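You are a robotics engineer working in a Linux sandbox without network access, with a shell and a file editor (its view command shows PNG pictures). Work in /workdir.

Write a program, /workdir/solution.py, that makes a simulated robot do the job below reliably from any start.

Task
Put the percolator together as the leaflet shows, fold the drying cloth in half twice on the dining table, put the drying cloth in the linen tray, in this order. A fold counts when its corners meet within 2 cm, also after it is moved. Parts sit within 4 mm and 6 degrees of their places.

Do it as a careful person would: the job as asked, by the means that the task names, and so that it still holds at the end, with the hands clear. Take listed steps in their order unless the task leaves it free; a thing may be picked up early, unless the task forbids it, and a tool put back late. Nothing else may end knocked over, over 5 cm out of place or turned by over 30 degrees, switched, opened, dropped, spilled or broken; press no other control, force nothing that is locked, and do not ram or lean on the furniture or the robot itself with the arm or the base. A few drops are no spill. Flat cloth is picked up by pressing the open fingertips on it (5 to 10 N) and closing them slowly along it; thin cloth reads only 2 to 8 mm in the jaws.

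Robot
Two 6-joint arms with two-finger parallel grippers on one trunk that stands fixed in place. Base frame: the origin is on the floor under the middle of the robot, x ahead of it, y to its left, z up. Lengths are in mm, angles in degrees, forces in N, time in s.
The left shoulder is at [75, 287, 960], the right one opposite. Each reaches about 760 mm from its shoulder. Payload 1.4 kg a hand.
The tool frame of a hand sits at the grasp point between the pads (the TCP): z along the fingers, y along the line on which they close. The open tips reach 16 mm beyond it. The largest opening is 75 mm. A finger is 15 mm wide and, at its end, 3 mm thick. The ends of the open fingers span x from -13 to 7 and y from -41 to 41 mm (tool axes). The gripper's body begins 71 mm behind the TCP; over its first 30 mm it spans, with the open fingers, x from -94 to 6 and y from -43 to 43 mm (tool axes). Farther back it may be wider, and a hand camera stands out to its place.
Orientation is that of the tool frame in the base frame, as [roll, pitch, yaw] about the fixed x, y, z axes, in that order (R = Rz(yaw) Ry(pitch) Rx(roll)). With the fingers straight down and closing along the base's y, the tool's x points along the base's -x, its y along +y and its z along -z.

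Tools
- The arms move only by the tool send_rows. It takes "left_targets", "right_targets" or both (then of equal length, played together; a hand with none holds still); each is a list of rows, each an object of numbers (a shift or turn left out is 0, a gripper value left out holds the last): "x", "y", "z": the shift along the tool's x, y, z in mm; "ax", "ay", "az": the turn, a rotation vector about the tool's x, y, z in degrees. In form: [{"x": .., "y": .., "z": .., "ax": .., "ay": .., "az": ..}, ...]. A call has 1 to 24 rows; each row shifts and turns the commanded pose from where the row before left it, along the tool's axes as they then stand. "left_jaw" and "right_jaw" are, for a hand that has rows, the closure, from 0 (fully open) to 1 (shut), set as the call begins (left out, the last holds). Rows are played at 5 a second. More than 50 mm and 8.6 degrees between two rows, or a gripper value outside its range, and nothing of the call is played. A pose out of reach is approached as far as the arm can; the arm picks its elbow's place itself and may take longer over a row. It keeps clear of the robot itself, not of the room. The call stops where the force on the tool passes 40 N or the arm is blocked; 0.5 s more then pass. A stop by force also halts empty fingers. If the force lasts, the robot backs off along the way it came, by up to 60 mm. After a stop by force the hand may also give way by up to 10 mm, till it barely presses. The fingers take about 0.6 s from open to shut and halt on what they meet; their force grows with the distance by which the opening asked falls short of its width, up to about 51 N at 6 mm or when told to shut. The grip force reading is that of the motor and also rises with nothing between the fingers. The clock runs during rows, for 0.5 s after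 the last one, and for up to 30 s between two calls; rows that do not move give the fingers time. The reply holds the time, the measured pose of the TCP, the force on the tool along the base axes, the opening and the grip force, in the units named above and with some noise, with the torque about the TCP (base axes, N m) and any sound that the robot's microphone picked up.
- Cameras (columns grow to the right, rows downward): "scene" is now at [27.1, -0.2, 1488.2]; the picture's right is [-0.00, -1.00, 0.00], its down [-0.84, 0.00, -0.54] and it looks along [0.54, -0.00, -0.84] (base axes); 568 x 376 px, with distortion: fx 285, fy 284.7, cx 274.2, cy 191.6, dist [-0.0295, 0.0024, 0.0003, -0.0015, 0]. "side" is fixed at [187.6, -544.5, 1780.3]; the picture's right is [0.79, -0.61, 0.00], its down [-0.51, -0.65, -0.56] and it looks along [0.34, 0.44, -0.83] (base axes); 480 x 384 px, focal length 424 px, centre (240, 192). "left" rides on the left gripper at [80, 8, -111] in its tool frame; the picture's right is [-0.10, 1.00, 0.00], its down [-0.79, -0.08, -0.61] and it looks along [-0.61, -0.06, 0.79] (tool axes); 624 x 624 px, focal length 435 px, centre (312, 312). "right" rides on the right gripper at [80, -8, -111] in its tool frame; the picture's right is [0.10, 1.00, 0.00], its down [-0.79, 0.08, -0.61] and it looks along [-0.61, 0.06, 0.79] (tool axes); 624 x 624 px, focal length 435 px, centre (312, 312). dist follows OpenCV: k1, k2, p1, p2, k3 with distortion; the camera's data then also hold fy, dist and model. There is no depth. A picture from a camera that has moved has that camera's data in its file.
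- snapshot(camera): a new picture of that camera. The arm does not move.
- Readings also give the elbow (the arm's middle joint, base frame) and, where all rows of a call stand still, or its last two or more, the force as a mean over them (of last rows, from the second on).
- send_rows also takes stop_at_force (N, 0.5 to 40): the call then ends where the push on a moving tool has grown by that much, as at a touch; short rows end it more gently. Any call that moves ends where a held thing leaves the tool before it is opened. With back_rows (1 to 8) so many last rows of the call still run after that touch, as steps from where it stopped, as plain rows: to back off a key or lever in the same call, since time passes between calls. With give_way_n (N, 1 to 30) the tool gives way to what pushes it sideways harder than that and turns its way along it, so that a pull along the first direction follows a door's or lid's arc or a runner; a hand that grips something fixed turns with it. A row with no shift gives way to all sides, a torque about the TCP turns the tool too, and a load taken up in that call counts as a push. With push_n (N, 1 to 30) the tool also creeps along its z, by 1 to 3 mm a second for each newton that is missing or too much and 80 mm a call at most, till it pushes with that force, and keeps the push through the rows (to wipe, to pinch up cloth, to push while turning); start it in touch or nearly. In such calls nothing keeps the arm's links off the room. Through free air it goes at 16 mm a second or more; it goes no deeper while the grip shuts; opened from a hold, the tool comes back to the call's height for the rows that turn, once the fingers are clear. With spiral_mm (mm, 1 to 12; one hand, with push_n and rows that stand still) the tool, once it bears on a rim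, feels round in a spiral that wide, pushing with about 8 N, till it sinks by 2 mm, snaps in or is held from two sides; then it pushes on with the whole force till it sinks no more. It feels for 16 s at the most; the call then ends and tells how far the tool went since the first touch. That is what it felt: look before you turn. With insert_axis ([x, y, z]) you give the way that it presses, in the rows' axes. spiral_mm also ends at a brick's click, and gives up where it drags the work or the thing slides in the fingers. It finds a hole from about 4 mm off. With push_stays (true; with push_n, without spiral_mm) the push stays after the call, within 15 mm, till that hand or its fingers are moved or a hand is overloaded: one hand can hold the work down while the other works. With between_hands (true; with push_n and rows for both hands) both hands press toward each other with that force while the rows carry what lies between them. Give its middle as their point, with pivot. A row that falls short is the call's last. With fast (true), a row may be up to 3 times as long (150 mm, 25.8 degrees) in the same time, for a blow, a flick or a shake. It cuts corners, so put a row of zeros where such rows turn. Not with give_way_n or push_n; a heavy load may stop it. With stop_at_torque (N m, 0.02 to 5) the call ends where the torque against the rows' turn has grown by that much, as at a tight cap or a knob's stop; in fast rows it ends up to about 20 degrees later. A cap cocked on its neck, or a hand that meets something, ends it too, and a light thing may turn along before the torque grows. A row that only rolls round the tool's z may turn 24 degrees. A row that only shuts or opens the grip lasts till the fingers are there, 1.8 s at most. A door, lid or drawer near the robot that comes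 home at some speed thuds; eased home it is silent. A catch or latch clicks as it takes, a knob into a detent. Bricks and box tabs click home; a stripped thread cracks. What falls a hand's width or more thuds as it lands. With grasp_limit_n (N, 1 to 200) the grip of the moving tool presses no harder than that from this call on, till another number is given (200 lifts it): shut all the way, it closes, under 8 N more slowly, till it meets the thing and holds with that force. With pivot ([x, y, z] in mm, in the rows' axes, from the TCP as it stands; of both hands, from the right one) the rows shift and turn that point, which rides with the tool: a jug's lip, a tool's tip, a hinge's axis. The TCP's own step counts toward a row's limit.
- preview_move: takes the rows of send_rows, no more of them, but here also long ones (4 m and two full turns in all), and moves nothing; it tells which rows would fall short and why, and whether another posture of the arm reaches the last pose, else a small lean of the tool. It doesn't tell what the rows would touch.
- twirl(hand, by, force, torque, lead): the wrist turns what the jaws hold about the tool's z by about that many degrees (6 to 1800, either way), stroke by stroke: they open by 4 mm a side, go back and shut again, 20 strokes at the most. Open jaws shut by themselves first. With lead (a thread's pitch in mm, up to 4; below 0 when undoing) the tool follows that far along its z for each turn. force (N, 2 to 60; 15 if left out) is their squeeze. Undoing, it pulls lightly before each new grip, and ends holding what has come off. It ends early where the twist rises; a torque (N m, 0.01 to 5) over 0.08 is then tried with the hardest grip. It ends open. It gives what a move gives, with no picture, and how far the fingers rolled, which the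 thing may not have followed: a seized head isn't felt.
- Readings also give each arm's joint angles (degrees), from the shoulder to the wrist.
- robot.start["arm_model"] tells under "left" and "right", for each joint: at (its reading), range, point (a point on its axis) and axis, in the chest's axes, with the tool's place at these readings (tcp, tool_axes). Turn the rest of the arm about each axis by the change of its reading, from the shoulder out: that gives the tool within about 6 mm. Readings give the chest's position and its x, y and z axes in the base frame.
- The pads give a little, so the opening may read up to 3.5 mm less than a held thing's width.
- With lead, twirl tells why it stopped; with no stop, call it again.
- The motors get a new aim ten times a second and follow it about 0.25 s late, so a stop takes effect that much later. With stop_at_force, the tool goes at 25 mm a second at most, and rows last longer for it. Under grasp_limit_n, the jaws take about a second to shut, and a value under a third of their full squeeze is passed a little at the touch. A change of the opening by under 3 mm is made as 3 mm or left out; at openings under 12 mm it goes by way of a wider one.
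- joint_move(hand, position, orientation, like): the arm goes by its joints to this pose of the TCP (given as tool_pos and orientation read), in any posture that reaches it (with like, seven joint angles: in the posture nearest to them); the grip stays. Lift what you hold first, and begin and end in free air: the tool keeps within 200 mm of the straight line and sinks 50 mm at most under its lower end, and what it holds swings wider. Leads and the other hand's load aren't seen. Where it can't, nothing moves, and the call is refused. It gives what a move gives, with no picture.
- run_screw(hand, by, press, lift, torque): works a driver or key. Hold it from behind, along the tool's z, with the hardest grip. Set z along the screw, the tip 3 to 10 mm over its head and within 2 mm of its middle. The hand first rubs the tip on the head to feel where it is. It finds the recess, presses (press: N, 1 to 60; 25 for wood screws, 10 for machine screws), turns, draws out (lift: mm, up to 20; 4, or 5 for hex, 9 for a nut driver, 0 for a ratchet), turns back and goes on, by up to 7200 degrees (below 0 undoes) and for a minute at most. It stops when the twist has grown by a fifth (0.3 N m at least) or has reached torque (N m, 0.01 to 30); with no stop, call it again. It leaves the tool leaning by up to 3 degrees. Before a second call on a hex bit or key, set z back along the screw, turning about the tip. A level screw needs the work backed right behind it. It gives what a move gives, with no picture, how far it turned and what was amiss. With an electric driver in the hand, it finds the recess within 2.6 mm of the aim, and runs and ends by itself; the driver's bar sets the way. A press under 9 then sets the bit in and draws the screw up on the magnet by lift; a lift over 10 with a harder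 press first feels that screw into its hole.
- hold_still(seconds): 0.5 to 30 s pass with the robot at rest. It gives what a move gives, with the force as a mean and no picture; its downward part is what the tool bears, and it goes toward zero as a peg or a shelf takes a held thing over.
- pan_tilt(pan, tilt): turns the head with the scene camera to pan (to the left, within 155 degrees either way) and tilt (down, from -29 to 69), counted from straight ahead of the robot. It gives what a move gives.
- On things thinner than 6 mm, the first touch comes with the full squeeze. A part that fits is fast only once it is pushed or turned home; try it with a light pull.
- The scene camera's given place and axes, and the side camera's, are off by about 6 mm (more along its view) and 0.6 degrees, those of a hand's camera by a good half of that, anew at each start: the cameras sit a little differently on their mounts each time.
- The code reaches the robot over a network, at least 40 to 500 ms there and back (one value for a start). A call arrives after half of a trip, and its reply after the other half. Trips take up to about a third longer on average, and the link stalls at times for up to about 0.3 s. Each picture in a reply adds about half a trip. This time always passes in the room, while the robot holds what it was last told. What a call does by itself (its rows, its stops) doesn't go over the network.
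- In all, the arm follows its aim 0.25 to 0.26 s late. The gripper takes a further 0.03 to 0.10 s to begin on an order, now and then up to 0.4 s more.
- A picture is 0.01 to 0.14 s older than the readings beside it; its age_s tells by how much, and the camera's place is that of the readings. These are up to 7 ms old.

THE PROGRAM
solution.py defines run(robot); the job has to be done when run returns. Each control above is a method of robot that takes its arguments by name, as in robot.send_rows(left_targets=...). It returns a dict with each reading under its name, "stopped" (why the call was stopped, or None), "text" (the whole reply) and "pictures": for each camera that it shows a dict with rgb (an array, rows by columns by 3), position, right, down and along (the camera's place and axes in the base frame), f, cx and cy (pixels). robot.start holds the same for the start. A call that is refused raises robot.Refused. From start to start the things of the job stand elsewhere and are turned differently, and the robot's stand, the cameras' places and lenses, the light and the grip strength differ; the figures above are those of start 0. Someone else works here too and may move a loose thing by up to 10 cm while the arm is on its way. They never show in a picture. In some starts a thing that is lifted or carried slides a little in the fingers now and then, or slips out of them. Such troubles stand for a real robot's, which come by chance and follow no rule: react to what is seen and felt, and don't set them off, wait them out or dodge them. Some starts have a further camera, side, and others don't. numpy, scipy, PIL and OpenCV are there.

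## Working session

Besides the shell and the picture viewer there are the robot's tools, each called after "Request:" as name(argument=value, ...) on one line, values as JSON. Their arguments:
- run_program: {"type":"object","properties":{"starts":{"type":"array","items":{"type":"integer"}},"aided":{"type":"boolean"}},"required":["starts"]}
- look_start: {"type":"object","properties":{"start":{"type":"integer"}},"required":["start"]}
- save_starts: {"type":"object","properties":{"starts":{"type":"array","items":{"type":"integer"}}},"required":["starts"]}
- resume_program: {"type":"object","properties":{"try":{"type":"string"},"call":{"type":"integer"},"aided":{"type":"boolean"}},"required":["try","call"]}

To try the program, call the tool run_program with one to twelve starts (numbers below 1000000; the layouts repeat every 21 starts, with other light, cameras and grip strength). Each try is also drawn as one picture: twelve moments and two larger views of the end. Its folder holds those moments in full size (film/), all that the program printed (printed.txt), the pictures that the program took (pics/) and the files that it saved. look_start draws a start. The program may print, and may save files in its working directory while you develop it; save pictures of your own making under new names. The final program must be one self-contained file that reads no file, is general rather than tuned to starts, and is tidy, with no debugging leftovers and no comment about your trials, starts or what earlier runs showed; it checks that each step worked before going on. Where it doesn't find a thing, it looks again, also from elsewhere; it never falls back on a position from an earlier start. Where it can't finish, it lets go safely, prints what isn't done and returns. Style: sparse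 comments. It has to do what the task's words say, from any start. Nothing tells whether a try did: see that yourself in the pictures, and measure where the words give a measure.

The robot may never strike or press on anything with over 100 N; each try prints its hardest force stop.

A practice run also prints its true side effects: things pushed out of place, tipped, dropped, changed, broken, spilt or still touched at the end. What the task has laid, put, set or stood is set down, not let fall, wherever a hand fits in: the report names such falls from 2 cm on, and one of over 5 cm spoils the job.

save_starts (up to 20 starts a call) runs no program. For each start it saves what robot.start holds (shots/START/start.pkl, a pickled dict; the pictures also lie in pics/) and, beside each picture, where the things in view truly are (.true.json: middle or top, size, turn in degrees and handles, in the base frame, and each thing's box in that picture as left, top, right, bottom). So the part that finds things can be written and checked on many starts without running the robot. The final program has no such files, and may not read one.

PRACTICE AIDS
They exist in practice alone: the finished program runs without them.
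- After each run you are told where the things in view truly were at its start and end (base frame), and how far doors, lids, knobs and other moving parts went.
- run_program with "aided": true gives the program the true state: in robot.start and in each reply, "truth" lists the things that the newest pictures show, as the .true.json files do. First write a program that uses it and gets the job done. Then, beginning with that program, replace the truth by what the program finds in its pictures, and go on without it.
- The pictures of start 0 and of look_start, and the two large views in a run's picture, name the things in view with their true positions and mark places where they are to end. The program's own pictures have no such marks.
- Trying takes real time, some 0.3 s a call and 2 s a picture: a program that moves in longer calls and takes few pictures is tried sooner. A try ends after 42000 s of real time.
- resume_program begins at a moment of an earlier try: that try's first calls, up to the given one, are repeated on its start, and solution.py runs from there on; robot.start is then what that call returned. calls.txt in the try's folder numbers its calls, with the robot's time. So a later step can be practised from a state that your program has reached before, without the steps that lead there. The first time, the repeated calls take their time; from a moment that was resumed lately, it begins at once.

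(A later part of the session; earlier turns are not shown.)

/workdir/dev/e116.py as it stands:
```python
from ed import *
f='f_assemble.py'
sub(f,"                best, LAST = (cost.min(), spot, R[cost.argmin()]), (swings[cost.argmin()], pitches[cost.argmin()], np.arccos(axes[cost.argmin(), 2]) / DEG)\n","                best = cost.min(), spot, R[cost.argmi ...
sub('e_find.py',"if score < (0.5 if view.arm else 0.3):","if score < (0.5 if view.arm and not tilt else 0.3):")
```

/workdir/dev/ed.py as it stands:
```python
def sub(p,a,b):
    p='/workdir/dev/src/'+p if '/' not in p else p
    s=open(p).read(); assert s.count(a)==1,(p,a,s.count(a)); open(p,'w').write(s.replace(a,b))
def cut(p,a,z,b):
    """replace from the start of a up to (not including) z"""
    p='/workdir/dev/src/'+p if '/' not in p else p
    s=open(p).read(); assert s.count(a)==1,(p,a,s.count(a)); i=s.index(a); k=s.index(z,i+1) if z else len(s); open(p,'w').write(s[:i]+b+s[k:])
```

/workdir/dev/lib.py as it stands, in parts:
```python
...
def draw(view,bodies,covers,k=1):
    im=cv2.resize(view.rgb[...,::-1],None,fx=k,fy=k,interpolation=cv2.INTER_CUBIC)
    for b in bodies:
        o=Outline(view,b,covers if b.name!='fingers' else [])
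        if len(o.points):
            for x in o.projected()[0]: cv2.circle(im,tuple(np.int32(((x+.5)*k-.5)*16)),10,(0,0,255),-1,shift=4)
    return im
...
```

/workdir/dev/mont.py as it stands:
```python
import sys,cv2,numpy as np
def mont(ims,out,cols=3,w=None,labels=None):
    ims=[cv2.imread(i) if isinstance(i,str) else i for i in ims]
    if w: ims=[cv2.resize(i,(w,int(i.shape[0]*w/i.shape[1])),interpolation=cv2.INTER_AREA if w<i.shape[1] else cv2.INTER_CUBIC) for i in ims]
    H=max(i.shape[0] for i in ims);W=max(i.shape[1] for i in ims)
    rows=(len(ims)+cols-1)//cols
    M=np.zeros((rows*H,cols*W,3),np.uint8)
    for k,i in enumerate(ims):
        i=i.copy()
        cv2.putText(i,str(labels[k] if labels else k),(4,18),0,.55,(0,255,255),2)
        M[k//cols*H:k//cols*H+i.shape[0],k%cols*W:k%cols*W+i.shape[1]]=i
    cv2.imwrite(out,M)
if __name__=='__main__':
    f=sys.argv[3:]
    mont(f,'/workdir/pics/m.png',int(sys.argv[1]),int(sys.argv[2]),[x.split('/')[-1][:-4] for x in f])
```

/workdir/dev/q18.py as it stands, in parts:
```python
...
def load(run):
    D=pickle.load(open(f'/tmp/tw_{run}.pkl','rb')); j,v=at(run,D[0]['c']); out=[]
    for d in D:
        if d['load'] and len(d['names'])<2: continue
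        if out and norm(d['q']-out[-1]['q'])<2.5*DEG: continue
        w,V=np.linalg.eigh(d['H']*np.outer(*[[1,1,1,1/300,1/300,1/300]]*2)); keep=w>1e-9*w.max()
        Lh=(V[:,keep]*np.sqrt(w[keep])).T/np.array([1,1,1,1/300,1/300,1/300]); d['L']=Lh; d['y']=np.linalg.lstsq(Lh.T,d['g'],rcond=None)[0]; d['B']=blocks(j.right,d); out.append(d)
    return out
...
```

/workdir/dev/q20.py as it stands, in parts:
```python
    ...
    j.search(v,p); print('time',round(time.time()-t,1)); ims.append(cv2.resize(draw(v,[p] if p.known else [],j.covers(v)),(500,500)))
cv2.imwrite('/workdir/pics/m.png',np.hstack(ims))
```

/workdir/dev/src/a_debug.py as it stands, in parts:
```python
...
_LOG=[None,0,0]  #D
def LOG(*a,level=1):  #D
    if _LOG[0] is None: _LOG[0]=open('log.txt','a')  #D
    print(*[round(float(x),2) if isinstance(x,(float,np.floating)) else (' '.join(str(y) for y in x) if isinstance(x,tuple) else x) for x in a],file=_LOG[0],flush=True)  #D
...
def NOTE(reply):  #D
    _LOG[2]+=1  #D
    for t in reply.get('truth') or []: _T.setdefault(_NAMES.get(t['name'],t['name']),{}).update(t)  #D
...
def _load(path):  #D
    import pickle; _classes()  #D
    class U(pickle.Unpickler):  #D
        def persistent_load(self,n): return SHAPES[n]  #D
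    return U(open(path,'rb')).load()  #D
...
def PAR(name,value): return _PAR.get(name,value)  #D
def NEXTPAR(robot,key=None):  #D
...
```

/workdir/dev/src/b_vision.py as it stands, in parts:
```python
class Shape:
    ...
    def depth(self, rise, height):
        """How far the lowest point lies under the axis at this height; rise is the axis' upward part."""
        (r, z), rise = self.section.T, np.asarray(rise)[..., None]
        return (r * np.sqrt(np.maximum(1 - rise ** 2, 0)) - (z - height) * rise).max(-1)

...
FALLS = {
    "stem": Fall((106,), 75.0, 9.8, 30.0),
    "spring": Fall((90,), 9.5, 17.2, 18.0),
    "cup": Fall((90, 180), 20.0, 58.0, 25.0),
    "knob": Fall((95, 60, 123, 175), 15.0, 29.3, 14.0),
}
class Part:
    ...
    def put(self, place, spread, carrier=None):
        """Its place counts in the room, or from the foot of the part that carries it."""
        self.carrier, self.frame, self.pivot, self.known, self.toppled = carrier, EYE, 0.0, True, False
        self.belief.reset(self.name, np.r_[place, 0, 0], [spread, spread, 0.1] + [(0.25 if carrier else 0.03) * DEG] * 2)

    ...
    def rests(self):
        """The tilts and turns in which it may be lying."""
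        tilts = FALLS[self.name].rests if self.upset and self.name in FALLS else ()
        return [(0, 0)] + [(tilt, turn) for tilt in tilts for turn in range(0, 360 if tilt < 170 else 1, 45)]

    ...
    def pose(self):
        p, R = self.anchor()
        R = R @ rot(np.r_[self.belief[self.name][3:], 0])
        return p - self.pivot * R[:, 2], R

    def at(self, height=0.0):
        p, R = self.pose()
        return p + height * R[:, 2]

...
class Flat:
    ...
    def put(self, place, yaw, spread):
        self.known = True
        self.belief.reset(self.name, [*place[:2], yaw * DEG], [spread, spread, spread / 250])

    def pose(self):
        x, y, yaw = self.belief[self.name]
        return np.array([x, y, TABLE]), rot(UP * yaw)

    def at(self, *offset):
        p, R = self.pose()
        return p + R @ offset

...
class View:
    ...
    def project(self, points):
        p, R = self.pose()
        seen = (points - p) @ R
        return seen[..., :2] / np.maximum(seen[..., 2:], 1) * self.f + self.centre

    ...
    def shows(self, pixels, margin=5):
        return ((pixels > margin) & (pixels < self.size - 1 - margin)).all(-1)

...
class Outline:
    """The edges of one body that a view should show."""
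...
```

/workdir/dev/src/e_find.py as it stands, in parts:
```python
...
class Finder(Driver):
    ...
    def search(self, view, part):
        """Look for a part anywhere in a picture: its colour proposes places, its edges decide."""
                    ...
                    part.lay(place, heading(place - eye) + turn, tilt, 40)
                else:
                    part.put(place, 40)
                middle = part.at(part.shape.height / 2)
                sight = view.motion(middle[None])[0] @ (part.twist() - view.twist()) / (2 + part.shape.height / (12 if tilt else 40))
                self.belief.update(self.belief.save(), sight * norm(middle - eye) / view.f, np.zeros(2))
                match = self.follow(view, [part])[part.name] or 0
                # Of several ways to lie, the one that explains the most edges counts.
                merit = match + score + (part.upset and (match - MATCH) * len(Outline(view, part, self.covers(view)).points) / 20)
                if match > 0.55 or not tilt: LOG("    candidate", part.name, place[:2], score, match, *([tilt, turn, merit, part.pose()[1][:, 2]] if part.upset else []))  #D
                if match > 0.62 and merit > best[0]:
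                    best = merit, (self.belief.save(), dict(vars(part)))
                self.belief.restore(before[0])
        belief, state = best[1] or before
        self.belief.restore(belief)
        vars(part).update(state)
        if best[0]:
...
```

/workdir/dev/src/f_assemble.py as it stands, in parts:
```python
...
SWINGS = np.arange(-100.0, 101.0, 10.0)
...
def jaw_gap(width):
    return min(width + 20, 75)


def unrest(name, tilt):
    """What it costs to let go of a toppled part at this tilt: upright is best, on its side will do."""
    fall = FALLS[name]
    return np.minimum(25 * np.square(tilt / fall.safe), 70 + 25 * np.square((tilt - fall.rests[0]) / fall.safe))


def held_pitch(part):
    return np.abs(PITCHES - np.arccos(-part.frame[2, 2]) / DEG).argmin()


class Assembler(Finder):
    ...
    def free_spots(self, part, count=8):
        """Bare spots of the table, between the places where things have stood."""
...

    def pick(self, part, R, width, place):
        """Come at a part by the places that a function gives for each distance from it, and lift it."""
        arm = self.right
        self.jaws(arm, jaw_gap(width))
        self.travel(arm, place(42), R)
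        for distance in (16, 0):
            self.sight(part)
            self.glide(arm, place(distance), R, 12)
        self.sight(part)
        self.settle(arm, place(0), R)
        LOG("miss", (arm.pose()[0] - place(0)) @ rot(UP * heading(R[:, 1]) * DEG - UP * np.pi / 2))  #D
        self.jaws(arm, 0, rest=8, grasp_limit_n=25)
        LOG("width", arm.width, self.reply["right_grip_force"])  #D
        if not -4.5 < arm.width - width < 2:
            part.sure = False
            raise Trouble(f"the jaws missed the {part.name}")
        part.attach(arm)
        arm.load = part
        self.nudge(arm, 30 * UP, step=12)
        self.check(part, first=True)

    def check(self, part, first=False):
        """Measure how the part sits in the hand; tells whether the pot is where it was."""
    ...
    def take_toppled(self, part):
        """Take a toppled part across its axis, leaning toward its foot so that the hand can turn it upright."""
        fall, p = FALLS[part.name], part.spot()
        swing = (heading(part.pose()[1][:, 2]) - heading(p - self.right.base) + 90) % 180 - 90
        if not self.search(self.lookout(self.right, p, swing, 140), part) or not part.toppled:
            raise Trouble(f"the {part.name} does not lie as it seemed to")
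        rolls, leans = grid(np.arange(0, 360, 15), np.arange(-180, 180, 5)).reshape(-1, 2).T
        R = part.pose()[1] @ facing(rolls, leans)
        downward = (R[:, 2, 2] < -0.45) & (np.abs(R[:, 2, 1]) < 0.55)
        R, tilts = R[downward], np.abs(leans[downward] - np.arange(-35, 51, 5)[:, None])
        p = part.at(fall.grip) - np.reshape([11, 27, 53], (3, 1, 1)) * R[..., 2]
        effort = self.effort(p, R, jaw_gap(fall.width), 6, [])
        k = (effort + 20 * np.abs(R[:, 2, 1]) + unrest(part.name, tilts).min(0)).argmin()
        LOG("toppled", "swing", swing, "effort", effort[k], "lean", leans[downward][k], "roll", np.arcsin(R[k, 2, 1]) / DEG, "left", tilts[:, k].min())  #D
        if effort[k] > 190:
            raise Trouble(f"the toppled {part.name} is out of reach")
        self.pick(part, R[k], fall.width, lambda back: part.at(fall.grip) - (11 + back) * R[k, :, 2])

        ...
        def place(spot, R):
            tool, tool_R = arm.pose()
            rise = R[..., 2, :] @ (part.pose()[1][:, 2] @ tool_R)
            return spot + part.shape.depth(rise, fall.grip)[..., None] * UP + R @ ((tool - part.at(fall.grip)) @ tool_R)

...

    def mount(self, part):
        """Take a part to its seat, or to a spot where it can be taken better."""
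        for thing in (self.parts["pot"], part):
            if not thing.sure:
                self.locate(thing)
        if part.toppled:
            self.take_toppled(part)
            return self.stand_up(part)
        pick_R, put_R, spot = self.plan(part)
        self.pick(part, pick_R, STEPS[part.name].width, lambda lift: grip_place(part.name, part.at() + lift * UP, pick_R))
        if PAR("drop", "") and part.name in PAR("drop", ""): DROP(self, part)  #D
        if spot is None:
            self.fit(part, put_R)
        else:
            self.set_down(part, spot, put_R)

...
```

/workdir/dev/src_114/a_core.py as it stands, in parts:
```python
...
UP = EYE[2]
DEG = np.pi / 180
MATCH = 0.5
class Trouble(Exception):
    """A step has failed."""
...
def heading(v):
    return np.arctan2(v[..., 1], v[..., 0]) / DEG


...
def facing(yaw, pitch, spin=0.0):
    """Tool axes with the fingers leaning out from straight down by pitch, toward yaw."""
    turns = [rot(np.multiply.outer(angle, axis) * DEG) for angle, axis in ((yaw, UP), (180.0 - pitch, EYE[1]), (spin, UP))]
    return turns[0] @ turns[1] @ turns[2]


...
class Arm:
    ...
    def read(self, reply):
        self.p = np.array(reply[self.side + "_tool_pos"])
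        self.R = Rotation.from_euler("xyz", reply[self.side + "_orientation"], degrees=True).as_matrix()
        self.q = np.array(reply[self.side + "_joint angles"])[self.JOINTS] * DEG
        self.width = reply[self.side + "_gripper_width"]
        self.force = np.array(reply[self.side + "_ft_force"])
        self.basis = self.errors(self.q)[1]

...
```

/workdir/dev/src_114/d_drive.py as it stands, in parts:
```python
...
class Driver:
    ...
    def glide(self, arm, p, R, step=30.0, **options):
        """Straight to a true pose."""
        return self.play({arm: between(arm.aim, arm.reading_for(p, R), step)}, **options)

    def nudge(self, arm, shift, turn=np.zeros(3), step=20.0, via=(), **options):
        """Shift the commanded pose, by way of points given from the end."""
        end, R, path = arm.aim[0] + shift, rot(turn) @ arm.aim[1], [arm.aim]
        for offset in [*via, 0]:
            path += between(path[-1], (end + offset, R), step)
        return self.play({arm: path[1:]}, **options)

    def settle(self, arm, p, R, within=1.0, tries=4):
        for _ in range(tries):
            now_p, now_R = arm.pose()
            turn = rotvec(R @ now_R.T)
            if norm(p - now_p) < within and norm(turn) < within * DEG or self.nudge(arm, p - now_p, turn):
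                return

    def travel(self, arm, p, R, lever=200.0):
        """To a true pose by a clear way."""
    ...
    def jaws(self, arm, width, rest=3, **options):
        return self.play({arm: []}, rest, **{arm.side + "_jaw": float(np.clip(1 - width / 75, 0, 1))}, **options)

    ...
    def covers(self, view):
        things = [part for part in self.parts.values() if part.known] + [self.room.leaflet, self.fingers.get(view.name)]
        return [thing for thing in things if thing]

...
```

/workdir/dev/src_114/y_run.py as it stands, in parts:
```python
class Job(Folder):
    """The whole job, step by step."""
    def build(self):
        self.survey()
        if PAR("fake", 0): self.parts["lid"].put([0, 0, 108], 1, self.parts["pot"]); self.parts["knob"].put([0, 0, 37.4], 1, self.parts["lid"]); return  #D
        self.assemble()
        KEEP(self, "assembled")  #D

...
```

```bash
cd /workdir && grep -n -A22 "KEEP cup call 222" runs/115_start128/log.txt | cut -c1-150; grep -A25 "stand up 70" runs/115_start128/log.txt | cut -c1-150 | head -22; ls runs/115_start128/v22*.jpg runs/115_start128/s22*
```

```text
81:KEEP cup call 222
82-route 0 0 1.3 [20. 20.]
83-   t 334.3 r [ 536.4 -331.2  935. ] [-0.5 -0.3 -0.3] [ 0.  -0.6 -0.8] 74.5
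84-    candidate cup [ 566. -324.] 0.61 0.17 0 0 -3.96 [0. 0. 1.]
85-    candidate cup [ 554. -328.] 0.67 0.64 90 270 3.21 [-0.24 -0.97 -0.01]
86-found cup right [ 574.84 -311.06  779.9 ] AXIS [-0.24 -0.97 -0.01] [570.0, -331.0, -11.0] tilt 90
87-  v224 right pot:0.23 lid:1.00 cup:1.00
88-route 0 0 20.3 [20. 20.]
89-   t 338.7 r [ 556.2 -350.1  893.8] [-0.1  0.9  3.8] [-0.9  0.1 -0.6] 74.5
90-    candidate cup [ 570. -328.] 0.65 0.23 0 0 -3.84 [0. 0. 1.]
91-    candidate cup [ 566. -340.] 0.67 0.89 90 0 6.19 [ 0.25  0.97 -0.  ]
92-    candidate cup [ 566. -340.] 0.63 0.88 90 45 6.11 [ 0.25  0.97 -0.  ]
93-found cup right [ 564.86 -352.34  778.85] AXIS [ 0.25  0.97 -0.  ] [570.0, -331.0, -11.0] tilt 90
94-toppled swing 79.32 effort 0.0 lean -120.0 roll -0.03 left 85.0
95-   t 341.6 r [ 556.2 -350.2  894.2] [-0.1  0.9  3.8] [0.3 0.1 0.5] 74.5
96-route 0 0 0.2 [20.  18.2]
97-   t 347.3 r [ 551.4 -344.9  837.3] [-0.1 -0.1  3.5] [-1.4  1.1  0.1] 74.5
98-   t 349.2 r [ 563.7 -359.3  829. ] [ 0.5 -0.9  4.2] [-0.4  0.4 -0.6] 74.5
99-  v230 right pot:0.89 lid:1.00 cup:0.84
100-   t 351.5 r [ 566.2 -349.2  810.3] [ 0.7 -2.2  7.9] [-0.1  0.6  0.3] 74.5
101-  v232 right pot:0.83 lid:0.99 cup:0.86
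102-   t 353.5 r [ 568.5 -341.5  794.5] [ 0.9 -2.9  5.9] [0.3 0.9 0.1] 74.5
103-  v234 right pot:0.83 lid:0.90 cup:0.88
stand up 70.03 [ 330.5  -362.38  749.99] swing, pitch, tilt [  0.   -30.    90.75]
route 7 7 4.0 [20. 20.]
   t 372.1 r [ 337.3 -365.   818.7] [ 2.1 -1.7  3.7] [ 0.4  0.2 -0.9] 56.8
  v243 right pot:0.53 cup:0.98
   off [-114.04 -127.44] 58.0 tilt [-55.83  12.78] F -0.9 hand [-10.92  -0.2   -0.6 ] [ 0.13 -0.38]
STOP stopped in row 3 (right hand): the held thing left the tool; the commanded pose is now the measured one
   t 374.1 r [ 335.9 -364.6  800.3] [0. 0. 0.] [-1.9  1.   0.5] 44.8
   t 375.2 r [ 335.1 -363.6  794. ] [-0.2 -0.3  3.8] [-0.3 -0.5  1.8] 21.0
   t 376.4 r [ 335.  -363.7  793.4] [-0.5 -0.7  7. ] [ 0.4 -1.1  2.2] 0.0
   t 377.6 r [ 332.9 -363.1  793. ] [-3.  -0.5  9.7] [0.8 0.1 4.6] 0.0
   t 378.8 r [ 333.8 -363.2  793. ] [-4.5 -0.5 12.4] [0.2 0.4 3.7] 0.0
   t 381.8 r [ 333.7 -363.2  794.1] [-4.5 -0.5 13.5] [-1.  -0.5 -0.3] 75.0
   t 383.6 r [ 361.4 -368.3  819.9] [ 1.2 -0.4  0.2] [-1.8  0.2  0. ] 75.0
KEEP cup call 250
route 0 0 1.7 [20. 20.]
   t 386.1 r [ 299.4 -354.2  935.1] [0.7 0.8 0.1] [-0.1  0.3  0.4] 75.0
    candidate cup [ 386. -388.] 0.64 0.76 0 0 4.82 [-0.  0.  1.]
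    candidate cup [ 410. -244.] 0.53 0.23 0 0 -1.96 [0. 0. 1.]
    candidate cup [ 394. -396.] 0.61 0.84 180 0 4.36 [ 0.02 -0.   -1.  ]
found cup right [ 395.93 -393.48  750.  ] AXIS [-0.  0.  1.] [397.0, -393.0, 0.0] tilt 0
  v252 right pot:0.94 lid:0.68 plate:0.89 cup:1.00
plan 10.0 0.0 0.54
runs/115_start128/s224.pkl
runs/115_start128/s226.pkl
runs/115_start128/v224.jpg
```

```bash
cd /workdir/dev && cat > e117.py <<'EOF'
from ed import *
f='f_assemble.py'
sub('e_find.py',"(match - MATCH) * len(Outline(view","(match - 0.4) * len(Outline(view")
cut(f,"def unrest(name, tilt):","def held_pitch",'''def unrest(fall, tilt):
    """What it costs to let go of a toppled part at this tilt: upright is best, on its side will do."""
    return np.minimum(25 * np.square(tilt / fall.safe), 70 + 25 * np.square((np.abs(tilt) - fall.rests[0]) / fall.safe))


def least_unrest(fall, leans):
    """The same for the best pitch of a hand that leans by so much against the part's axis."""
    return unrest(fall, leans[..., None] - np.arange(-35, 51, 5)).min(-1)


''')
cut(f,"        R, tilts = R[downward]","    def mount(self",'''        R, leans = R[downward], leans[downward]
        effort = self.effort(part.at(fall.grip) - np.reshape([11, 27, 53], (3, 1, 1)) * R[..., 2], R, jaw_gap(fall.width), 6, [])
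        k = (effort + 20 * np.abs(R[:, 2, 1]) + least_unrest(fall, leans)).argmin()
        LOG("toppled", "swing", swing, "effort", effort[k], "lean", leans[k], "roll", np.arcsin(R[k, 2, 1]) / DEG)  #D
        if effort[k] > 300:
            raise Trouble(f"the toppled {part.name} is out of reach")
        self.pick(part, R[k], fall.width, lambda back: part.at(fall.grip) - (11 + back) * R[k, :, 2], stop_at_force=12)

    def stand_up(self, part):
        """Set a toppled part down as near upright as the hand allows, or else on its side where it can be taken better."""
        arm, fall, choices = self.right, FALLS[part.name], []
        pitches, (tool, tool_R) = np.arange(-40.0, 71.0, 5.0), arm.pose()
        axis, behind = part.pose()[1][:, 2] @ tool_R, (tool - part.at(fall.grip)) @ tool_R
        tilts = pitches - np.arctan2(-axis[0], -axis[2]) / DEG
        again = (np.abs(tilts[:, None]) > 45) * least_unrest(fall, pitches - np.sign(tilts[:, None]) * fall.rests[0])
        for spot in self.free_spots(part, 6):
            R = facing(heading(spot - arm.base) + SWINGS[:, None], pitches)
            p = spot + part.shape.depth(np.cos(tilts * DEG), fall.grip)[:, None] * UP + R @ behind
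            effort = self.effort(p + np.reshape([0, 30], (2, 1, 1, 1)) * UP, R, jaw_gap(fall.width), 14, [])
            cost = effort + unrest(fall, tilts) + 0.5 * (effort[:, None] + again).min(-1)
            k = np.unravel_index(cost.argmin(), cost.shape)
            choices.append((cost[k], spot, p[k], R[k]))
            LOG("  spot", spot[:2], cost[k], effort[k], "swing", SWINGS[k[0]], "pitch", pitches[k[1]], "tilt", tilts[k[1]])  #D
        cost, spot, p, R = min(choices, key=lambda choice: choice[0], default=[np.inf] * 4)
        if cost > 200:
            raise Trouble(f"there is no room to set the {part.name} down")
        LOG("stand up", cost, spot, "tilt", np.arccos(R[2] @ axis) / DEG)  #D
        self.travel(arm, p + 25 * UP, R)
        self.check(part)
        if not self.glide(arm, p + 6 * UP, R, 10):
            self.settle(arm, p, R, within=1.5)
        self.jaws(arm, jaw_gap(fall.width), rest=6)
        arm.load, part.sure = None, False
        part.put(spot, 10)
        self.nudge(arm, -45 * R[:, 2], step=15)

''')
sub(f,"    def pick(self, part, R, width, place):","    def pick(self, part, R, width, place, **options):")
sub(f,"            self.glide(arm, place(distance), R, 12)\n","            if self.glide(arm, place(distance), R, 12, **options):\n                part.sure = False\n                raise Trouble(f\"the hand met something on its way to the {part.name}\")\n")
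EOF
python3 e117.py && cat > x40.py <<'EOF'


def run(robot):
    NOTE(robot.start); _LOG[2] = 0; NEXTPAR(robot)
    job = Job(robot)
    try: job.build()
    except Trouble as e: print('GAVE UP',e); LOG('GAVE UP',e)
EOF
python3 build.py x40.py && cd .. && ./par.sh "{'*':[{'drop':'stem spring cup knob','tilt':1},{'drop':'stem spring cup plate lid knob','tilt':0}]}"; cat par.sh; cat > tp.sh <<'EOF'
#!/bin/bash
for d in "$@"; do echo == $d; grep -E "^PAR|DROPPED|^toppled|^stand up|TROUBLE|STOP|SEATED|GAVE|AXIS" $d/log.txt | grep -v "TROUBLE dropped" | sed -E 's/([0-9]\.[0-9])[0-9]+/\1/g; s/  +/ /g; s/stopped in row [0-9]+ \(right hand\)//; s/; the commanded.*//' | cut -c1-${W:-120}; done
EOF
chmod +x tp.sh
```

```text
2180 lines
#!/bin/bash
rm -rf /workdir/dev/taken; mkdir /workdir/dev/taken; python3 -c "
import json,sys; json.dump(eval(sys.argv[1]),open('/workdir/dev/queue.json','w'))" "$1"
```

Request:
run_program(starts=[1,3,5,6], aided=true)

```text
start 1: the program ran to its end; ended at 854 s after 540 calls; force stops 0; side effects: none; picture: runs/116_start1/film.png
truly, at the start (base frame, mm): coffee pot middle [507.0, -254.0, 807.0], turned 1.0 degrees; pump stem middle [470.0, -411.0, 815.0], turned -105.0 degrees; copper spring middle [635.0, -153.0, 760.0], turned -149.0 degrees; coffee filter cup middle [356.0, -335.0, 770.0], turned -121.0 degrees; spreader plate middle [315.0, -232.0, 757.0], turned -161.0 degrees; coffee pot lid middle [706.0, -316.0, 773.0], turned -22.0 degrees; amber knob middle [565.0, -398.0, 765.0], turned -72.0 degrees; drying cloth middle [446.0, 39.0, 751.0], its own corners [[295.0, -163.0, 751.0], [576.0, -169.0, 751.0], [591.0, 233.0, 751.0], [309.0, 239.0, 751.0]], 100% lying open; dining table top [571.0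, 30.0, 750.0], turned -90.0 degrees; linen tray top [465.0, 404.0, 757.0], turned -74.0 degrees
truly, at the end (base frame, mm): coffee pot middle [508.0, -254.0, 807.0], turned 1.0 degrees; pump stem middle [511.0, -254.0, 819.0], turned -141.0 degrees; copper spring middle [512.0, -254.0, 815.0], turned -18.0 degrees; coffee filter cup middle [511.0, -254.0, 845.0], turned -110.0 degrees; spreader plate middle [511.0, -254.0, 872.0], turned -169.0 degrees; coffee pot lid middle [509.0, -254.0, 881.0], turned -14.0 degrees; amber knob middle [509.0, -254.0, 910.0], turned -19.0 degrees; drying cloth middle [446.0, 39.0, 751.0], its own corners [[295.0, -163.0, 751.0], [575.0, -169.0, 751.0], [591.0, 233.0, 751.0], [309.0, 239.0, 751.0]], 100% lying open; dining table top [571.0, 30.0, 750.0], turned -90.0 degrees; linen tray top [465.0, 404.0, 757.0], turned -74.0 degrees; leaflet middle [779.0, 3.0, 883.0], turned -91.0 degrees; linen tray middle [465.0, 404.0, 765.0], turned -74.0 degrees

start 3: the program ran to its end; ended at 545 s after 365 calls; force stops 0; side effects: none; picture: runs/116_start3/film.png
truly, at the start (base frame, mm): coffee pot middle [438.0, -211.0, 807.0], turned -1.0 degrees; pump stem middle [419.0, -343.0, 815.0], turned 17.0 degrees; copper spring middle [367.0, -132.0, 760.0], turned 58.0 degrees; coffee filter cup middle [307.0, -347.0, 770.0], turned -134.0 degrees; spreader plate middle [263.0, -163.0, 757.0], turned 56.0 degrees; coffee pot lid middle [620.0, -271.0, 773.0], turned -24.0 degrees; amber knob middle [297.0, -271.0, 765.0], turned -108.0 degrees; drying cloth middle [425.0, 91.0, 751.0], its own corners [[276.0, -114.0, 751.0], [558.0, -116.0, 751.0], [567.0, 287.0, 751.0], [285.0, 289.0, 751.0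]], 100% lying open; dining table top [521.0, 80.0, 750.0], turned -90.0 degrees; linen tray top [541.0, 474.0, 757.0], turned -89.0 degrees
truly, at the end (base frame, mm): coffee pot middle [438.0, -211.0, 807.0], turned -1.0 degrees; pump stem middle [439.0, -211.0, 819.0], turned 38.0 degrees; copper spring middle [439.0, -211.0, 815.0], turned 39.0 degrees; coffee filter cup middle [439.0, -211.0, 845.0], turned -111.0 degrees; spreader plate middle [439.0, -211.0, 872.0], turned 16.0 degrees; coffee pot lid middle [439.0, -211.0, 881.0], turned -11.0 degrees; amber knob middle [439.0, -211.0, 910.0], turned 153.0 degrees; drying cloth middle [425.0, 91.0, 751.0], its own corners [[276.0, -114.0, 751.0], [558.0, -116.0, 751.0], [567.0, 287.0, 751.0], [285.0, 289.0, 751.0]], 100% lying open; dining table top [521.0, 80.0, 750.0], turned -90.0 degrees; linen tray top [541.0, 474.0, 757.0], turned -89.0 degrees; leaflet middle [714.0, 36.0, 883.0], turned -88.0 degrees; linen tray middle [541.0, 474.0, 765.0], turned -89.0 degrees

start 5: the program ran to its end; ended at 678 s after 425 calls; force stops 0; side effects: perc knob on the floor; picture: runs/116_start5/film.png
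truly, at the start (base frame, mm): coffee pot middle [438.0, -215.0, 807.0], turned -6.0 degrees; pump stem middle [495.0, -369.0, 815.0], turned -104.0 degrees; copper spring middle [374.0, -349.0, 760.0], turned -15.0 degrees; coffee filter cup middle [296.0, -333.0, 770.0], turned -115.0 degrees; spreader plate middle [278.0, -228.0, 757.0], turned -151.0 degrees; coffee pot lid middle [723.0, -226.0, 773.0], turned -28.0 degrees; amber knob middle [619.0, -134.0, 765.0], turned -70.0 degrees; drying cloth middle [411.0, 92.0, 751.0], its own corners [[243.0, -97.0, 751.0], [523.0, -127.0, 751.0], [571.0, 273.0, 751.0], [291.0, 303.0, 751.0]], 100% lying open; dining table top [521.0, 80.0, 750.0], turned -90.0 degrees; linen tray top [425.0, 466.0, 757.0], turned -83.0 degrees
truly, at the end (base frame, mm): coffee pot middle [456.0, -204.0, 807.0], turned -5.0 degrees; pump stem middle [459.0, -205.0, 819.0], turned -98.0 degrees; copper spring middle [459.0, -205.0, 815.0], turned -28.0 degrees; coffee filter cup middle [459.0, -205.0, 845.0], turned -113.0 degrees; spreader plate middle [459.0, -205.0, 872.0], turned -174.0 degrees; coffee pot lid middle [457.0, -204.0, 881.0], turned -21.0 degrees; amber knob middle [574.0, -878.0, 15.0], turned -55.0 degrees; drying cloth middle [411.0, 92.0, 751.0], its own corners [[243.0, -97.0, 751.0], [523.0, -127.0, 751.0], [571.0, 273.0, 751.0], [291.0, 303.0, 751.0]], 100% lying open; dining table top [521.0, 80.0, 750.0], turned -90.0 degrees; linen tray top [425.0, 466.0, 757.0], turned -83.0 degrees; linen tray middle [425.0, 466.0, 765.0], turned -83.0 degrees; leaflet middle [699.0, 131.0, 883.0], turned -89.0 degrees
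GAVE UP the knob is not in its place

start 6: the program ran to its end; ended at 600 s after 404 calls; force stops 1, the hardest at 40 N; side effects: none; picture: runs/116_start6/film.png
truly, at the start (base frame, mm): coffee pot middle [487.0, -236.0, 807.0], turned 3.0 degrees; pump stem middle [512.0, -406.0, 815.0], turned 93.0 degrees; copper spring middle [496.0, -329.0, 760.0], turned 169.0 degrees; coffee filter cup middle [375.0, -390.0, 770.0], turned 106.0 degrees; spreader plate middle [342.0, -212.0, 757.0], turned 168.0 degrees; coffee pot lid middle [645.0, -381.0, 773.0], turned 155.0 degrees; amber knob middle [322.0, -305.0, 765.0], turned 36.0 degrees; drying cloth middle [475.0, 41.0, 751.0], its own corners [[326.0, -164.0, 751.0], [608.0, -166.0, 751.0], [617.0, 237.0, 751.0], [335.0, 239.0, 751.0]], 100% lying open; dining table top [571.0, 30.0, 750.0], turned -90.0 degrees; linen tray top [556.0, 380.0, 757.0], turned -96.0 degrees
truly, at the end (base frame, mm): coffee pot middle [482.0, -236.0, 807.0], turned 5.0 degrees; pump stem middle [484.0, -235.0, 819.0], turned -166.0 degrees; copper spring middle [484.0, -235.0, 815.0], turned -50.0 degrees; coffee filter cup middle [483.0, -236.0, 845.0], turned 107.0 degrees; spreader plate middle [484.0, -235.0, 872.0], turned 110.0 degrees; coffee pot lid middle [482.0, -236.0, 881.0], turned 172.0 degrees; amber knob middle [482.0, -236.0, 910.0], turned 4.0 degrees; drying cloth middle [475.0, 41.0, 751.0], its own corners [[326.0, -164.0, 751.0], [608.0, -166.0, 751.0], [617.0, 237.0, 751.0], [335.0, 239.0, 751.0]], 100% lying open; dining table top [571.0, 30.0, 750.0], turned -90.0 degrees; linen tray top [556.0, 380.0, 757.0], turned -96.0 degrees; leaflet middle [752.0, -44.0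, 883.0], turned -83.0 degrees
```

```bash
cd /workdir && ./tp.sh runs/116_* | grep -v "^SEATED"
```

```text
== runs/116_start1
PAR 1 {'drop': 'stem spring cup plate lid knob', 'tilt': 0}
DROPPED stem [349.0, -377.0, -47.0] tilt 106
found stem scene [ 408.7 -382.3 793.5] AXIS [-0.9 0.1 -0.3] [349.0, -377.0, -47.0] tilt 106
found stem right [ 410.0 -383.8 790.3] AXIS [-0.9 0.1 -0.2] [349.0, -377.0, -47.0] tilt 106
found stem right [ 410.9 -382.6 790.4] AXIS [-0.9 0.1 -0.2] [349.0, -377.0, -47.0] tilt 106
toppled swing 8.5 effort 143.4 lean -80.0 roll 13.7
stand up 45.7 [ 450.4 -397.7 749.9] tilt 40.5
found stem right [ 425.0 -449.8 750.0] AXIS [0. 0. 1.] [425.0, -450.0, 0.0] tilt 0
DROPPED spring [632.0, -154.0, 24.0] tilt 1
found spring right [ 588.7 -156.8 750. ] AXIS [0. 0. 1.] [632.0, -154.0, 24.0] tilt 1
DROPPED cup [356.0, -330.0, 0.0] tilt 0
found cup right [ 355.2 -329.8 750.0] AXIS [0. 0. 1.] [356.0, -330.0, 0.0] tilt 0
DROPPED plate [307.0, -232.0, 0.0] tilt 0
found plate right [ 306.2 -229.5 750.0] AXIS [-0. -0. 1.] [307.0, -232.0, 0.0] tilt 0
DROPPED lid [734.0, -318.0, 0.0] tilt 0
found lid right [ 734.1 -316.9 750.0] AXIS [ 0. -0. 1.] [734.0, -318.0, 0.0] tilt 0
DROPPED knob [574.0, -378.0, -7.0] tilt 92
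found knob right [ 565.5 -385.3 773.8] AXIS [ 0.6 0.5 -0.5] [574.0, -378.0, -7.0] tilt 92
found knob right [ 575.5 -389.1 765.1] AXIS [ 0.4 0.9 -0.1 ] [574.0, -378.0, -7.0] tilt 92
toppled swing 50.5 effort 0.0 lean 110.0 roll -0.9
stand up 72.0 [ 410.6 -340.9 749.9] tilt 96.9
found knob right [ 418.6 -349.2 757.1] AXIS [-0.6 0.5 0.5] [410.0, -343.0, -7.0] tilt 92
found knob right [ 407.5 -325.3 764.0] AXIS [ 0.1 -0.9 -0. ] [410.0, -343.0, -7.0] tilt 92
toppled swing -32.9 effort 0.0 lean 50.0 roll -0.0
stand up 0.9 [ 473.6 -413. 749.9] tilt 2.7
found knob right [ 486.1 -418.1 757.6] AXIS [-0.8 0.2 0.5] [474.0, -416.0, 0.0] tilt 0
found knob right [ 461.4 -412.8 773.3] AXIS [ 0.8 -0.2 -0.5] [474.0, -416.0, 0.0] tilt 0
toppled swing 1.2 effort 0.0 lean 115.0 roll -0.3
stand up 71.8 [ 410.6 -340.9 749.9] tilt 96.3
found knob right [ 424.6 -356.1 757.8] AXIS [-0.8 0.1 0.5 ] [412.0, -356.0, 0.0] tilt 0
found knob right [ 398.5 -354.5 773.6] AXIS [ 0.8 -0.0 -0.5] [412.0, -356.0, 0.0] tilt 0
toppled swing 0.6 effort 0.0 lean 105.0 roll 1.0
stand up 71.6 [ 410.6 -340.9 749.9] tilt 94.5
found knob right [ 411.7 -340.2 764.9 ] AXIS [ 0.0 1. -0.0] [413.0, -327.0, -7.0] tilt 92
found knob right [ 413. -339.2 765.1] AXIS [ 0.0 1. -0.0] [413.0, -327.0, -7.0] tilt 92
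toppled swing -89.8 effort 0.0 lean -130.0 roll -0.2
stand up 76.7 [ 427.1 -382.5 749.9] tilt 93.4
found knob right [ 431.0 -398.1 765.3] AXIS [-0.2 0.9 -0.0] [427.0, -385.0, -7.0] tilt 92
found knob right [ 433.2 -396.6 764.8] AXIS [-0.2 0.9 -0.0] [427.0, -385.0, -7.0] tilt 92
toppled swing -60.0 effort 0.0 lean -45.0 roll 15.1
stand up 0.3 [ 473.6 -413. 749.9] tilt 1.6
found knob right [ 484.5 -415.7 757.6] AXIS [-0.8 0.1 0.5] [472.0, -415.0, 0.0] tilt 0
found knob right [ 459.8 -410.4 773.1] AXIS [ 0.8 -0.2 -0.5] [472.0, -415.0, 0.0] tilt 0
toppled swing 4.0 effort 0.0 lean 115.0 roll -0.8
stand up 71.5 [ 410.6 -340.9 749.9] tilt 94.9
found knob right [ 425.1 -353.7 757.7] AXIS [-0.8 0.1 0.5] [413.0, -353.0, 0.0] tilt 0
found knob right [ 397.1 -351.4 766.7] AXIS [ 0.9 -0.0 -0.1] [413.0, -353.0, 0.0] tilt 0
toppled swing 0.8 effort 0.0 lean 80.0 roll 0.0
found knob right [ 413.5 -351.5 750. ] AXIS [ 0. -0. 1.] [413.0, -353.0, 0.0] tilt 0
TROUBLE the knob is not where it was
== runs/116_start3
PAR 3 {'drop': 'stem spring cup plate lid knob', 'tilt': 0}
DROPPED stem [418.0, -341.0, 0.0] tilt 0
found stem right [ 420.0 -341.9 750.0] AXIS [0. 0. 1.] [418.0, -341.0, 0.0] tilt 0
DROPPED spring [367.0, -133.0, 0.0] tilt 0
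found spring right [ 368.4 -132.2 750. ] AXIS [0. 0. 1.] [367.0, -133.0, 0.0] tilt 0
DROPPED cup [310.0, -347.0, 0.0] tilt 0
found cup right [ 310.8 -347.5 750. ] AXIS [-0. 0. 1.] [310.0, -347.0, 0.0] tilt 0
DROPPED plate [258.0, -165.0, 0.0] tilt 0
found plate right [ 257.5 -165.4 750.0] AXIS [0. 0. 1.] [258.0, -165.0, 0.0] tilt 0
DROPPED lid [560.0, -280.0, 0.0] tilt 0
found lid right [ 562.4 -279.9 749.9] AXIS [-0. 0. 1.] [560.0, -280.0, 0.0] tilt 0
DROPPED knob [241.0, -262.0, -5.0] tilt 96
found knob right [ 229.3 -254.3 766.3] AXIS [ 0.8 -0.4 -0.1] [241.0, -262.0, -5.0] tilt 96
found knob right [ 227. -255.0 766.4] AXIS [ 0.8 -0.4 -0.1] [241.0, -262.0, -5.0] tilt 96
toppled swing -40.1 effort 0.0 lean 55.0 roll 0.1
stand up 2.3 [ 420.1 -343.1 750.0] tilt 4.2
found knob right [ 435.7 -343.1 758.1] AXIS [-0.8 0.0 0.4] [422.0, -342.0, 0.0] tilt 0
found knob right [ 435.1 -342.9 757.9] AXIS [-0.8 0.0 0.5 ] [422.0, -342.0, 0.0] tilt 0
toppled swing 4.5 effort 0.0 lean -15.0 roll 0.1
TROUBLE the knob is not where it was
found knob right [ 435.6 -343.2 758.2] AXIS [-0.8 0.0 0.4] [422.0, -342.0, 0.0] tilt 0
found knob right [ 423.1 -342.5 750. ] AXIS [0. 0. 1.] [422.0, -342.0, 0.0] tilt 0
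TROUBLE the knob does not lie as it seemed to
== runs/116_start5
PAR 5 {'drop': 'stem spring cup knob', 'tilt': 1}
DROPPED stem [652.0, -351.0, 0.0] tilt 0
found stem right [ 654.8 -353.0 749.9] AXIS [-0. 0. 1.] [652.0, -351.0, 0.0] tilt 0
DROPPED spring [553.0, -355.0, 0.0] tilt 0
found spring right [ 553.1 -361.8 750. ] AXIS [ 0. -0. 1.] [553.0, -355.0, 0.0] tilt 0
DROPPED cup [574.0, -361.0, 0.0] tilt 0
found cup right [ 574.8 -363.4 750. ] AXIS [0. 0. 1.] [574.0, -361.0, 0.0] tilt 0
DROPPED knob [574.0, -878.0, -760.0] tilt 60
TROUBLE the knob was not found
TROUBLE the knob was not found
TROUBLE the knob was not found
TROUBLE the knob was not found
TROUBLE the knob was not found
TROUBLE the knob was not found
TROUBLE the knob was not found
TROUBLE the knob was not found
TROUBLE the knob was not found
GAVE UP the knob is not in its place
== runs/116_start6
PAR 6 {'drop': 'stem spring cup knob', 'tilt': 1}
DROPPED stem [535.0, -377.0, 0.0] tilt 0
found stem right [ 536.5 -378.6 750.0] AXIS [0. 0. 1.] [535.0, -377.0, 0.0] tilt 0
DROPPED spring [508.0, -328.0, -3.0] tilt 90
found spring right [ 518.6 -329.9 759.3] AXIS [-1. 0.0 -0.0] [508.0, -328.0, -3.0] tilt 90
found spring right [ 500.5 -328.5 758.2] AXIS [ 1. -0.0 0.0] [508.0, -328.0, -3.0] tilt 90
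toppled swing -0.5 effort 4.4 lean 90.0 roll 0.0
stand up 71.3 [ 514.4 -407.1 750.0] tilt 87.7
found spring right [ 515.4 -396.8 758.9] AXIS [-0.3 -0.9 -0.0] [510.0, -404.0, -3.0] tilt 90
found spring right [ 515.0 -400.8 758.7] AXIS [-0.3 -0.9 0.0] [510.0, -404.0, -3.0] tilt 90
toppled swing 83.4 effort 0.0 lean 50.0 roll -0.0
stand up 4.8 [ 514.4 -407.1 750.0] tilt 3.3
found spring right [ 518.1 -407.6 750. ] AXIS [-0. -0. 1.] [517.0, -407.0, 28.0] tilt 179
DROPPED cup [530.0, -423.0, 0.0] tilt 0
found cup right [ 532.0 -426.3 749.9] AXIS [-0. 0. 1.] [530.0, -423.0, 0.0] tilt 0
found cup right [ 546.6 -342.3 749.9] AXIS [-0. -0. 1.] [543.0, -338.0, 0.0] tilt 0
TROUBLE the cup is not where it was
found cup right [ 548.6 -328.8 749.9] AXIS [-0. 0. 1.] [544.0, -326.0, 0.0] tilt 0
DROPPED knob [401.0, -313.0, -7.0] tilt 92
found knob right [ 397.0 -301.7 765.8] AXIS [ 0.4 -0.8 -0.1 ] [401.0, -313.0, -7.0] tilt 92
TROUBLE the knob does not lie as it seemed to
found knob right [ 396.5 -298.7 765.3] AXIS [ 0.4 -0.9 -0.0] [401.0, -313.0, -7.0] tilt 92
toppled swing -61.4 effort 1.4 lean 55.0 roll 15.3
STOP : the force on the tool passed its limit at 40 N (the readings are from after the stop)
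TROUBLE the jaws missed the knob
found knob right [ 396.3 -301.2 763.9] AXIS [ 0.4 -0.8 -0.0] [401.0, -313.0, -7.0] tilt 92
found knob right [ 395.1 -301.2 765.7] AXIS [ 0.4 -0.8 -0.1] [401.0, -313.0, -7.0] tilt 92
toppled swing -59.4 effort 0.3 lean 60.0 roll 14.5
stand up 5.2 [ 514.4 -407.1 750.0] tilt 6.4
found knob right [ 525.1 -408.0 758.2] AXIS [-0.8 0.1 0.4] [510.0, -403.0, 0.0] tilt 0
found knob right [ 512.2 -406.1 750. ] AXIS [ 0. -0. 1.] [510.0, -403.0, 0.0] tilt 0
TROUBLE the knob does not lie as it seemed to
```

```bash
cd /workdir && grep -h "SEATED spring" runs/116_start6/log.txt; grep -B7 -A2 "STOP" runs/116_start6/log.txt | cut -c1-140; cat > dev/q21.py <<'EOF'
from lib import *
import sys,re,lib
# all search views of a part in given runs: crops with best upright / best toppled
name=sys.argv[1]; items=[]
for run in sys.argv[2:]:
    L=open(f'/workdir/runs/{run}/log.txt').read().splitlines(); S=sorted(int(f[-7:-4]) for f in glob.glob(f'/workdir/runs/{run}/s[0-9]*.pkl'))
    for c in S:
        st,cam,pic,T=_load(f'/workdir/runs/{run}/s{c:03d}.pkl'); p=st['parts'][name]; a=st['arms']['right']
        if cam=='right' and getattr(p,'upset',0) and not p.carrier and a.pose()[0][2]>880 and T[name]['centre'][2]<790 and T[name]['centre'][2]>700: items.append((run,c))
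pickle.dump(items,open(f'/workdir/dev/items_{name}.pkl','wb')); print(len(items))
EOF
cd dev && python3 q21.py knob 116_start1 116_start3 116_start6 && cat > q22.py <<'EOF'
from lib import *
import sys,lib
name=sys.argv[1]; ims=[]
for run,c in pickle.load(open(f'/workdir/dev/items_{name}.pkl','rb')):
    j,v=at(run,c); p=j.parts[name]; C=[]; lib.LOG=lambda *a,**k: C.append(a) if 'cand' in str(a[0]) else 0
    t=j.T[name]; px=v.project(np.array(t['centre'],float))
    if not v.shows(px,30): continue
    f=j.search(v,p); tilt=np.arccos(p.pose()[1][2,2])/DEG
    up=max([a for a in C if a[5]==0],key=lambda a:a[7],default=None); dn=max([a for a in C if a[5]>0],key=lambda a:a[7],default=None)
    ok=f and abs(tilt-t['tilt'])<15
    print(run[4:],c,'true',t['tilt'],'got',int(tilt) if f else None,'' if ok else 'BAD','up',up and (round(up[4],2),round(up[7],1)),'down',dn and (dn[5],round(dn[4],2),round(dn[7],1)))
    if len(sys.argv)>2:
        a=cv2.getRectSubPix(cv2.resize(v.rgb[...,::-1],None,fx=3,fy=3,interpolation=cv2.INTER_CUBIC),(240,240),tuple(px*3)); b=cv2.getRectSubPix(draw(v,[p],j.covers(v),3),(240,240),tuple(px*3))
        cv2.putText(a,f'{c} {t["tilt"]} {int(tilt)}',(2,14),0,.5,(0,0,255)); ims.append(np.vstack([a,b]))
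if ims:
    ims=ims[:16]; ims+=[ims[0]*0]*(-len(ims)%8); cv2.imwrite('/workdir/pics/m.png',np.vstack([np.hstack(ims[k:k+8]) for k in range(0,len(ims),8)]))
EOF
python3 q22.py knob 1
```

```text
SEATED spring [ 1.25 -1.08 54.99] [2.0, -1.0, 55.0] tilt 180
   t 504.7 r [ 408.3 -330.8  781.9] [ 2.8 -7.9 10.7] [ 1.1 -3.   5.6] 49.9
  v339 right pot:0.89 knob:0.95
   t 506.1 r [ 409.5 -330.   780. ] [  6.9 -16.4  18.9] [-0.5 -5.9 12.1] 49.9
   t 507.2 r [ 408.4 -329.3  779.8] [  9.9 -23.3  27.6] [-2.2 -6.7 13.7] 49.9
   t 508.2 r [ 408.8 -329.3  779.7] [ 13.4 -30.2  36.3] [-1.8 -9.  17.9] 49.9
   t 509.3 r [ 407.5 -328.4  778.9] [ 15.6 -36.2  43.9] [ -0.7 -11.1  24. ] 49.9
miss [ 6.32 -0.5   7.67]
STOP stopped in row 1 (right hand): the force on the tool passed its limit at 40 N (the readings are from after the stop); the commanded pos
   t 510.4 r [ 402.3 -330.4  780. ] [0. 0. 0.] [-0.3 -0.9 -0.5] 40.0
width 40.0 0.0
0.01640176773071289 [ 0.    8.02 14.56  3.53] [[ 20.09  25.9   84.49  66.93  75.24 100.43]
 [ 23.26  43.73  54.61  84.63  78.78  44.36]
 [ 35.85  45.14  49.86  84.99  94.33 -15.01]
 [ 43.1   42.94  56.97  84.85 103.02 -57.06]] [[-145.  -85.   14.  -85.    6. -114.]
 [ 170.  115.  172.   85.  174.  114.]]
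[0.12 0.02 0.01 0.03]Traceback (most recent call last):
  File "/workdir/dev/q21.py", line 8, in <module>
    st,cam,pic,T=_load(f'/workdir/runs/{run}/s{c:03d}.pkl'); p=st['parts'][name]; a=st['arms']['right']
                 ^^^^^
NameError: name '_load' is not defined. Did you mean: 'float'?
```

```bash
cd /workdir/dev && ls src; ls -t | head -8; python3 -c "import lib" ; grep -ln "limits" *.py | head; cat mont.py | head -20
```

```text
a_core.py
a_debug.py
b_vision.py
c_room.py
d_drive.py
e_find.py
f_assemble.py
g_fold.py
y_run.py
q21.py
taken
queue.json
x40.py
e117.py
x39.py
e116.py
q20.py
e115.py
p6.py
q22.py
import sys,cv2,numpy as np
def mont(ims,out,cols=3,w=None,labels=None):
    ims=[cv2.imread(i) if isinstance(i,str) else i for i in ims]
    if w: ims=[cv2.resize(i,(w,int(i.shape[0]*w/i.shape[1])),interpolation=cv2.INTER_AREA if w<i.shape[1] else cv2.INTER_CUBIC) for i in ims]
    H=max(i.shape[0] for i in ims);W=max(i.shape[1] for i in ims)
    rows=(len(ims)+cols-1)//cols
    M=np.zeros((rows*H,cols*W,3),np.uint8)
    for k,i in enumerate(ims):
        i=i.copy()
        cv2.putText(i,str(labels[k] if labels else k),(4,18),0,.55,(0,255,255),2)
        M[k//cols*H:k//cols*H+i.shape[0],k%cols*W:k%cols*W+i.shape[1]]=i
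    cv2.imwrite(out,M)
if __name__=='__main__':
    f=sys.argv[3:]
    mont(f,'/workdir/pics/m.png',int(sys.argv[1]),int(sys.argv[2]),[x.split('/')[-1][:-4] for x in f])
```

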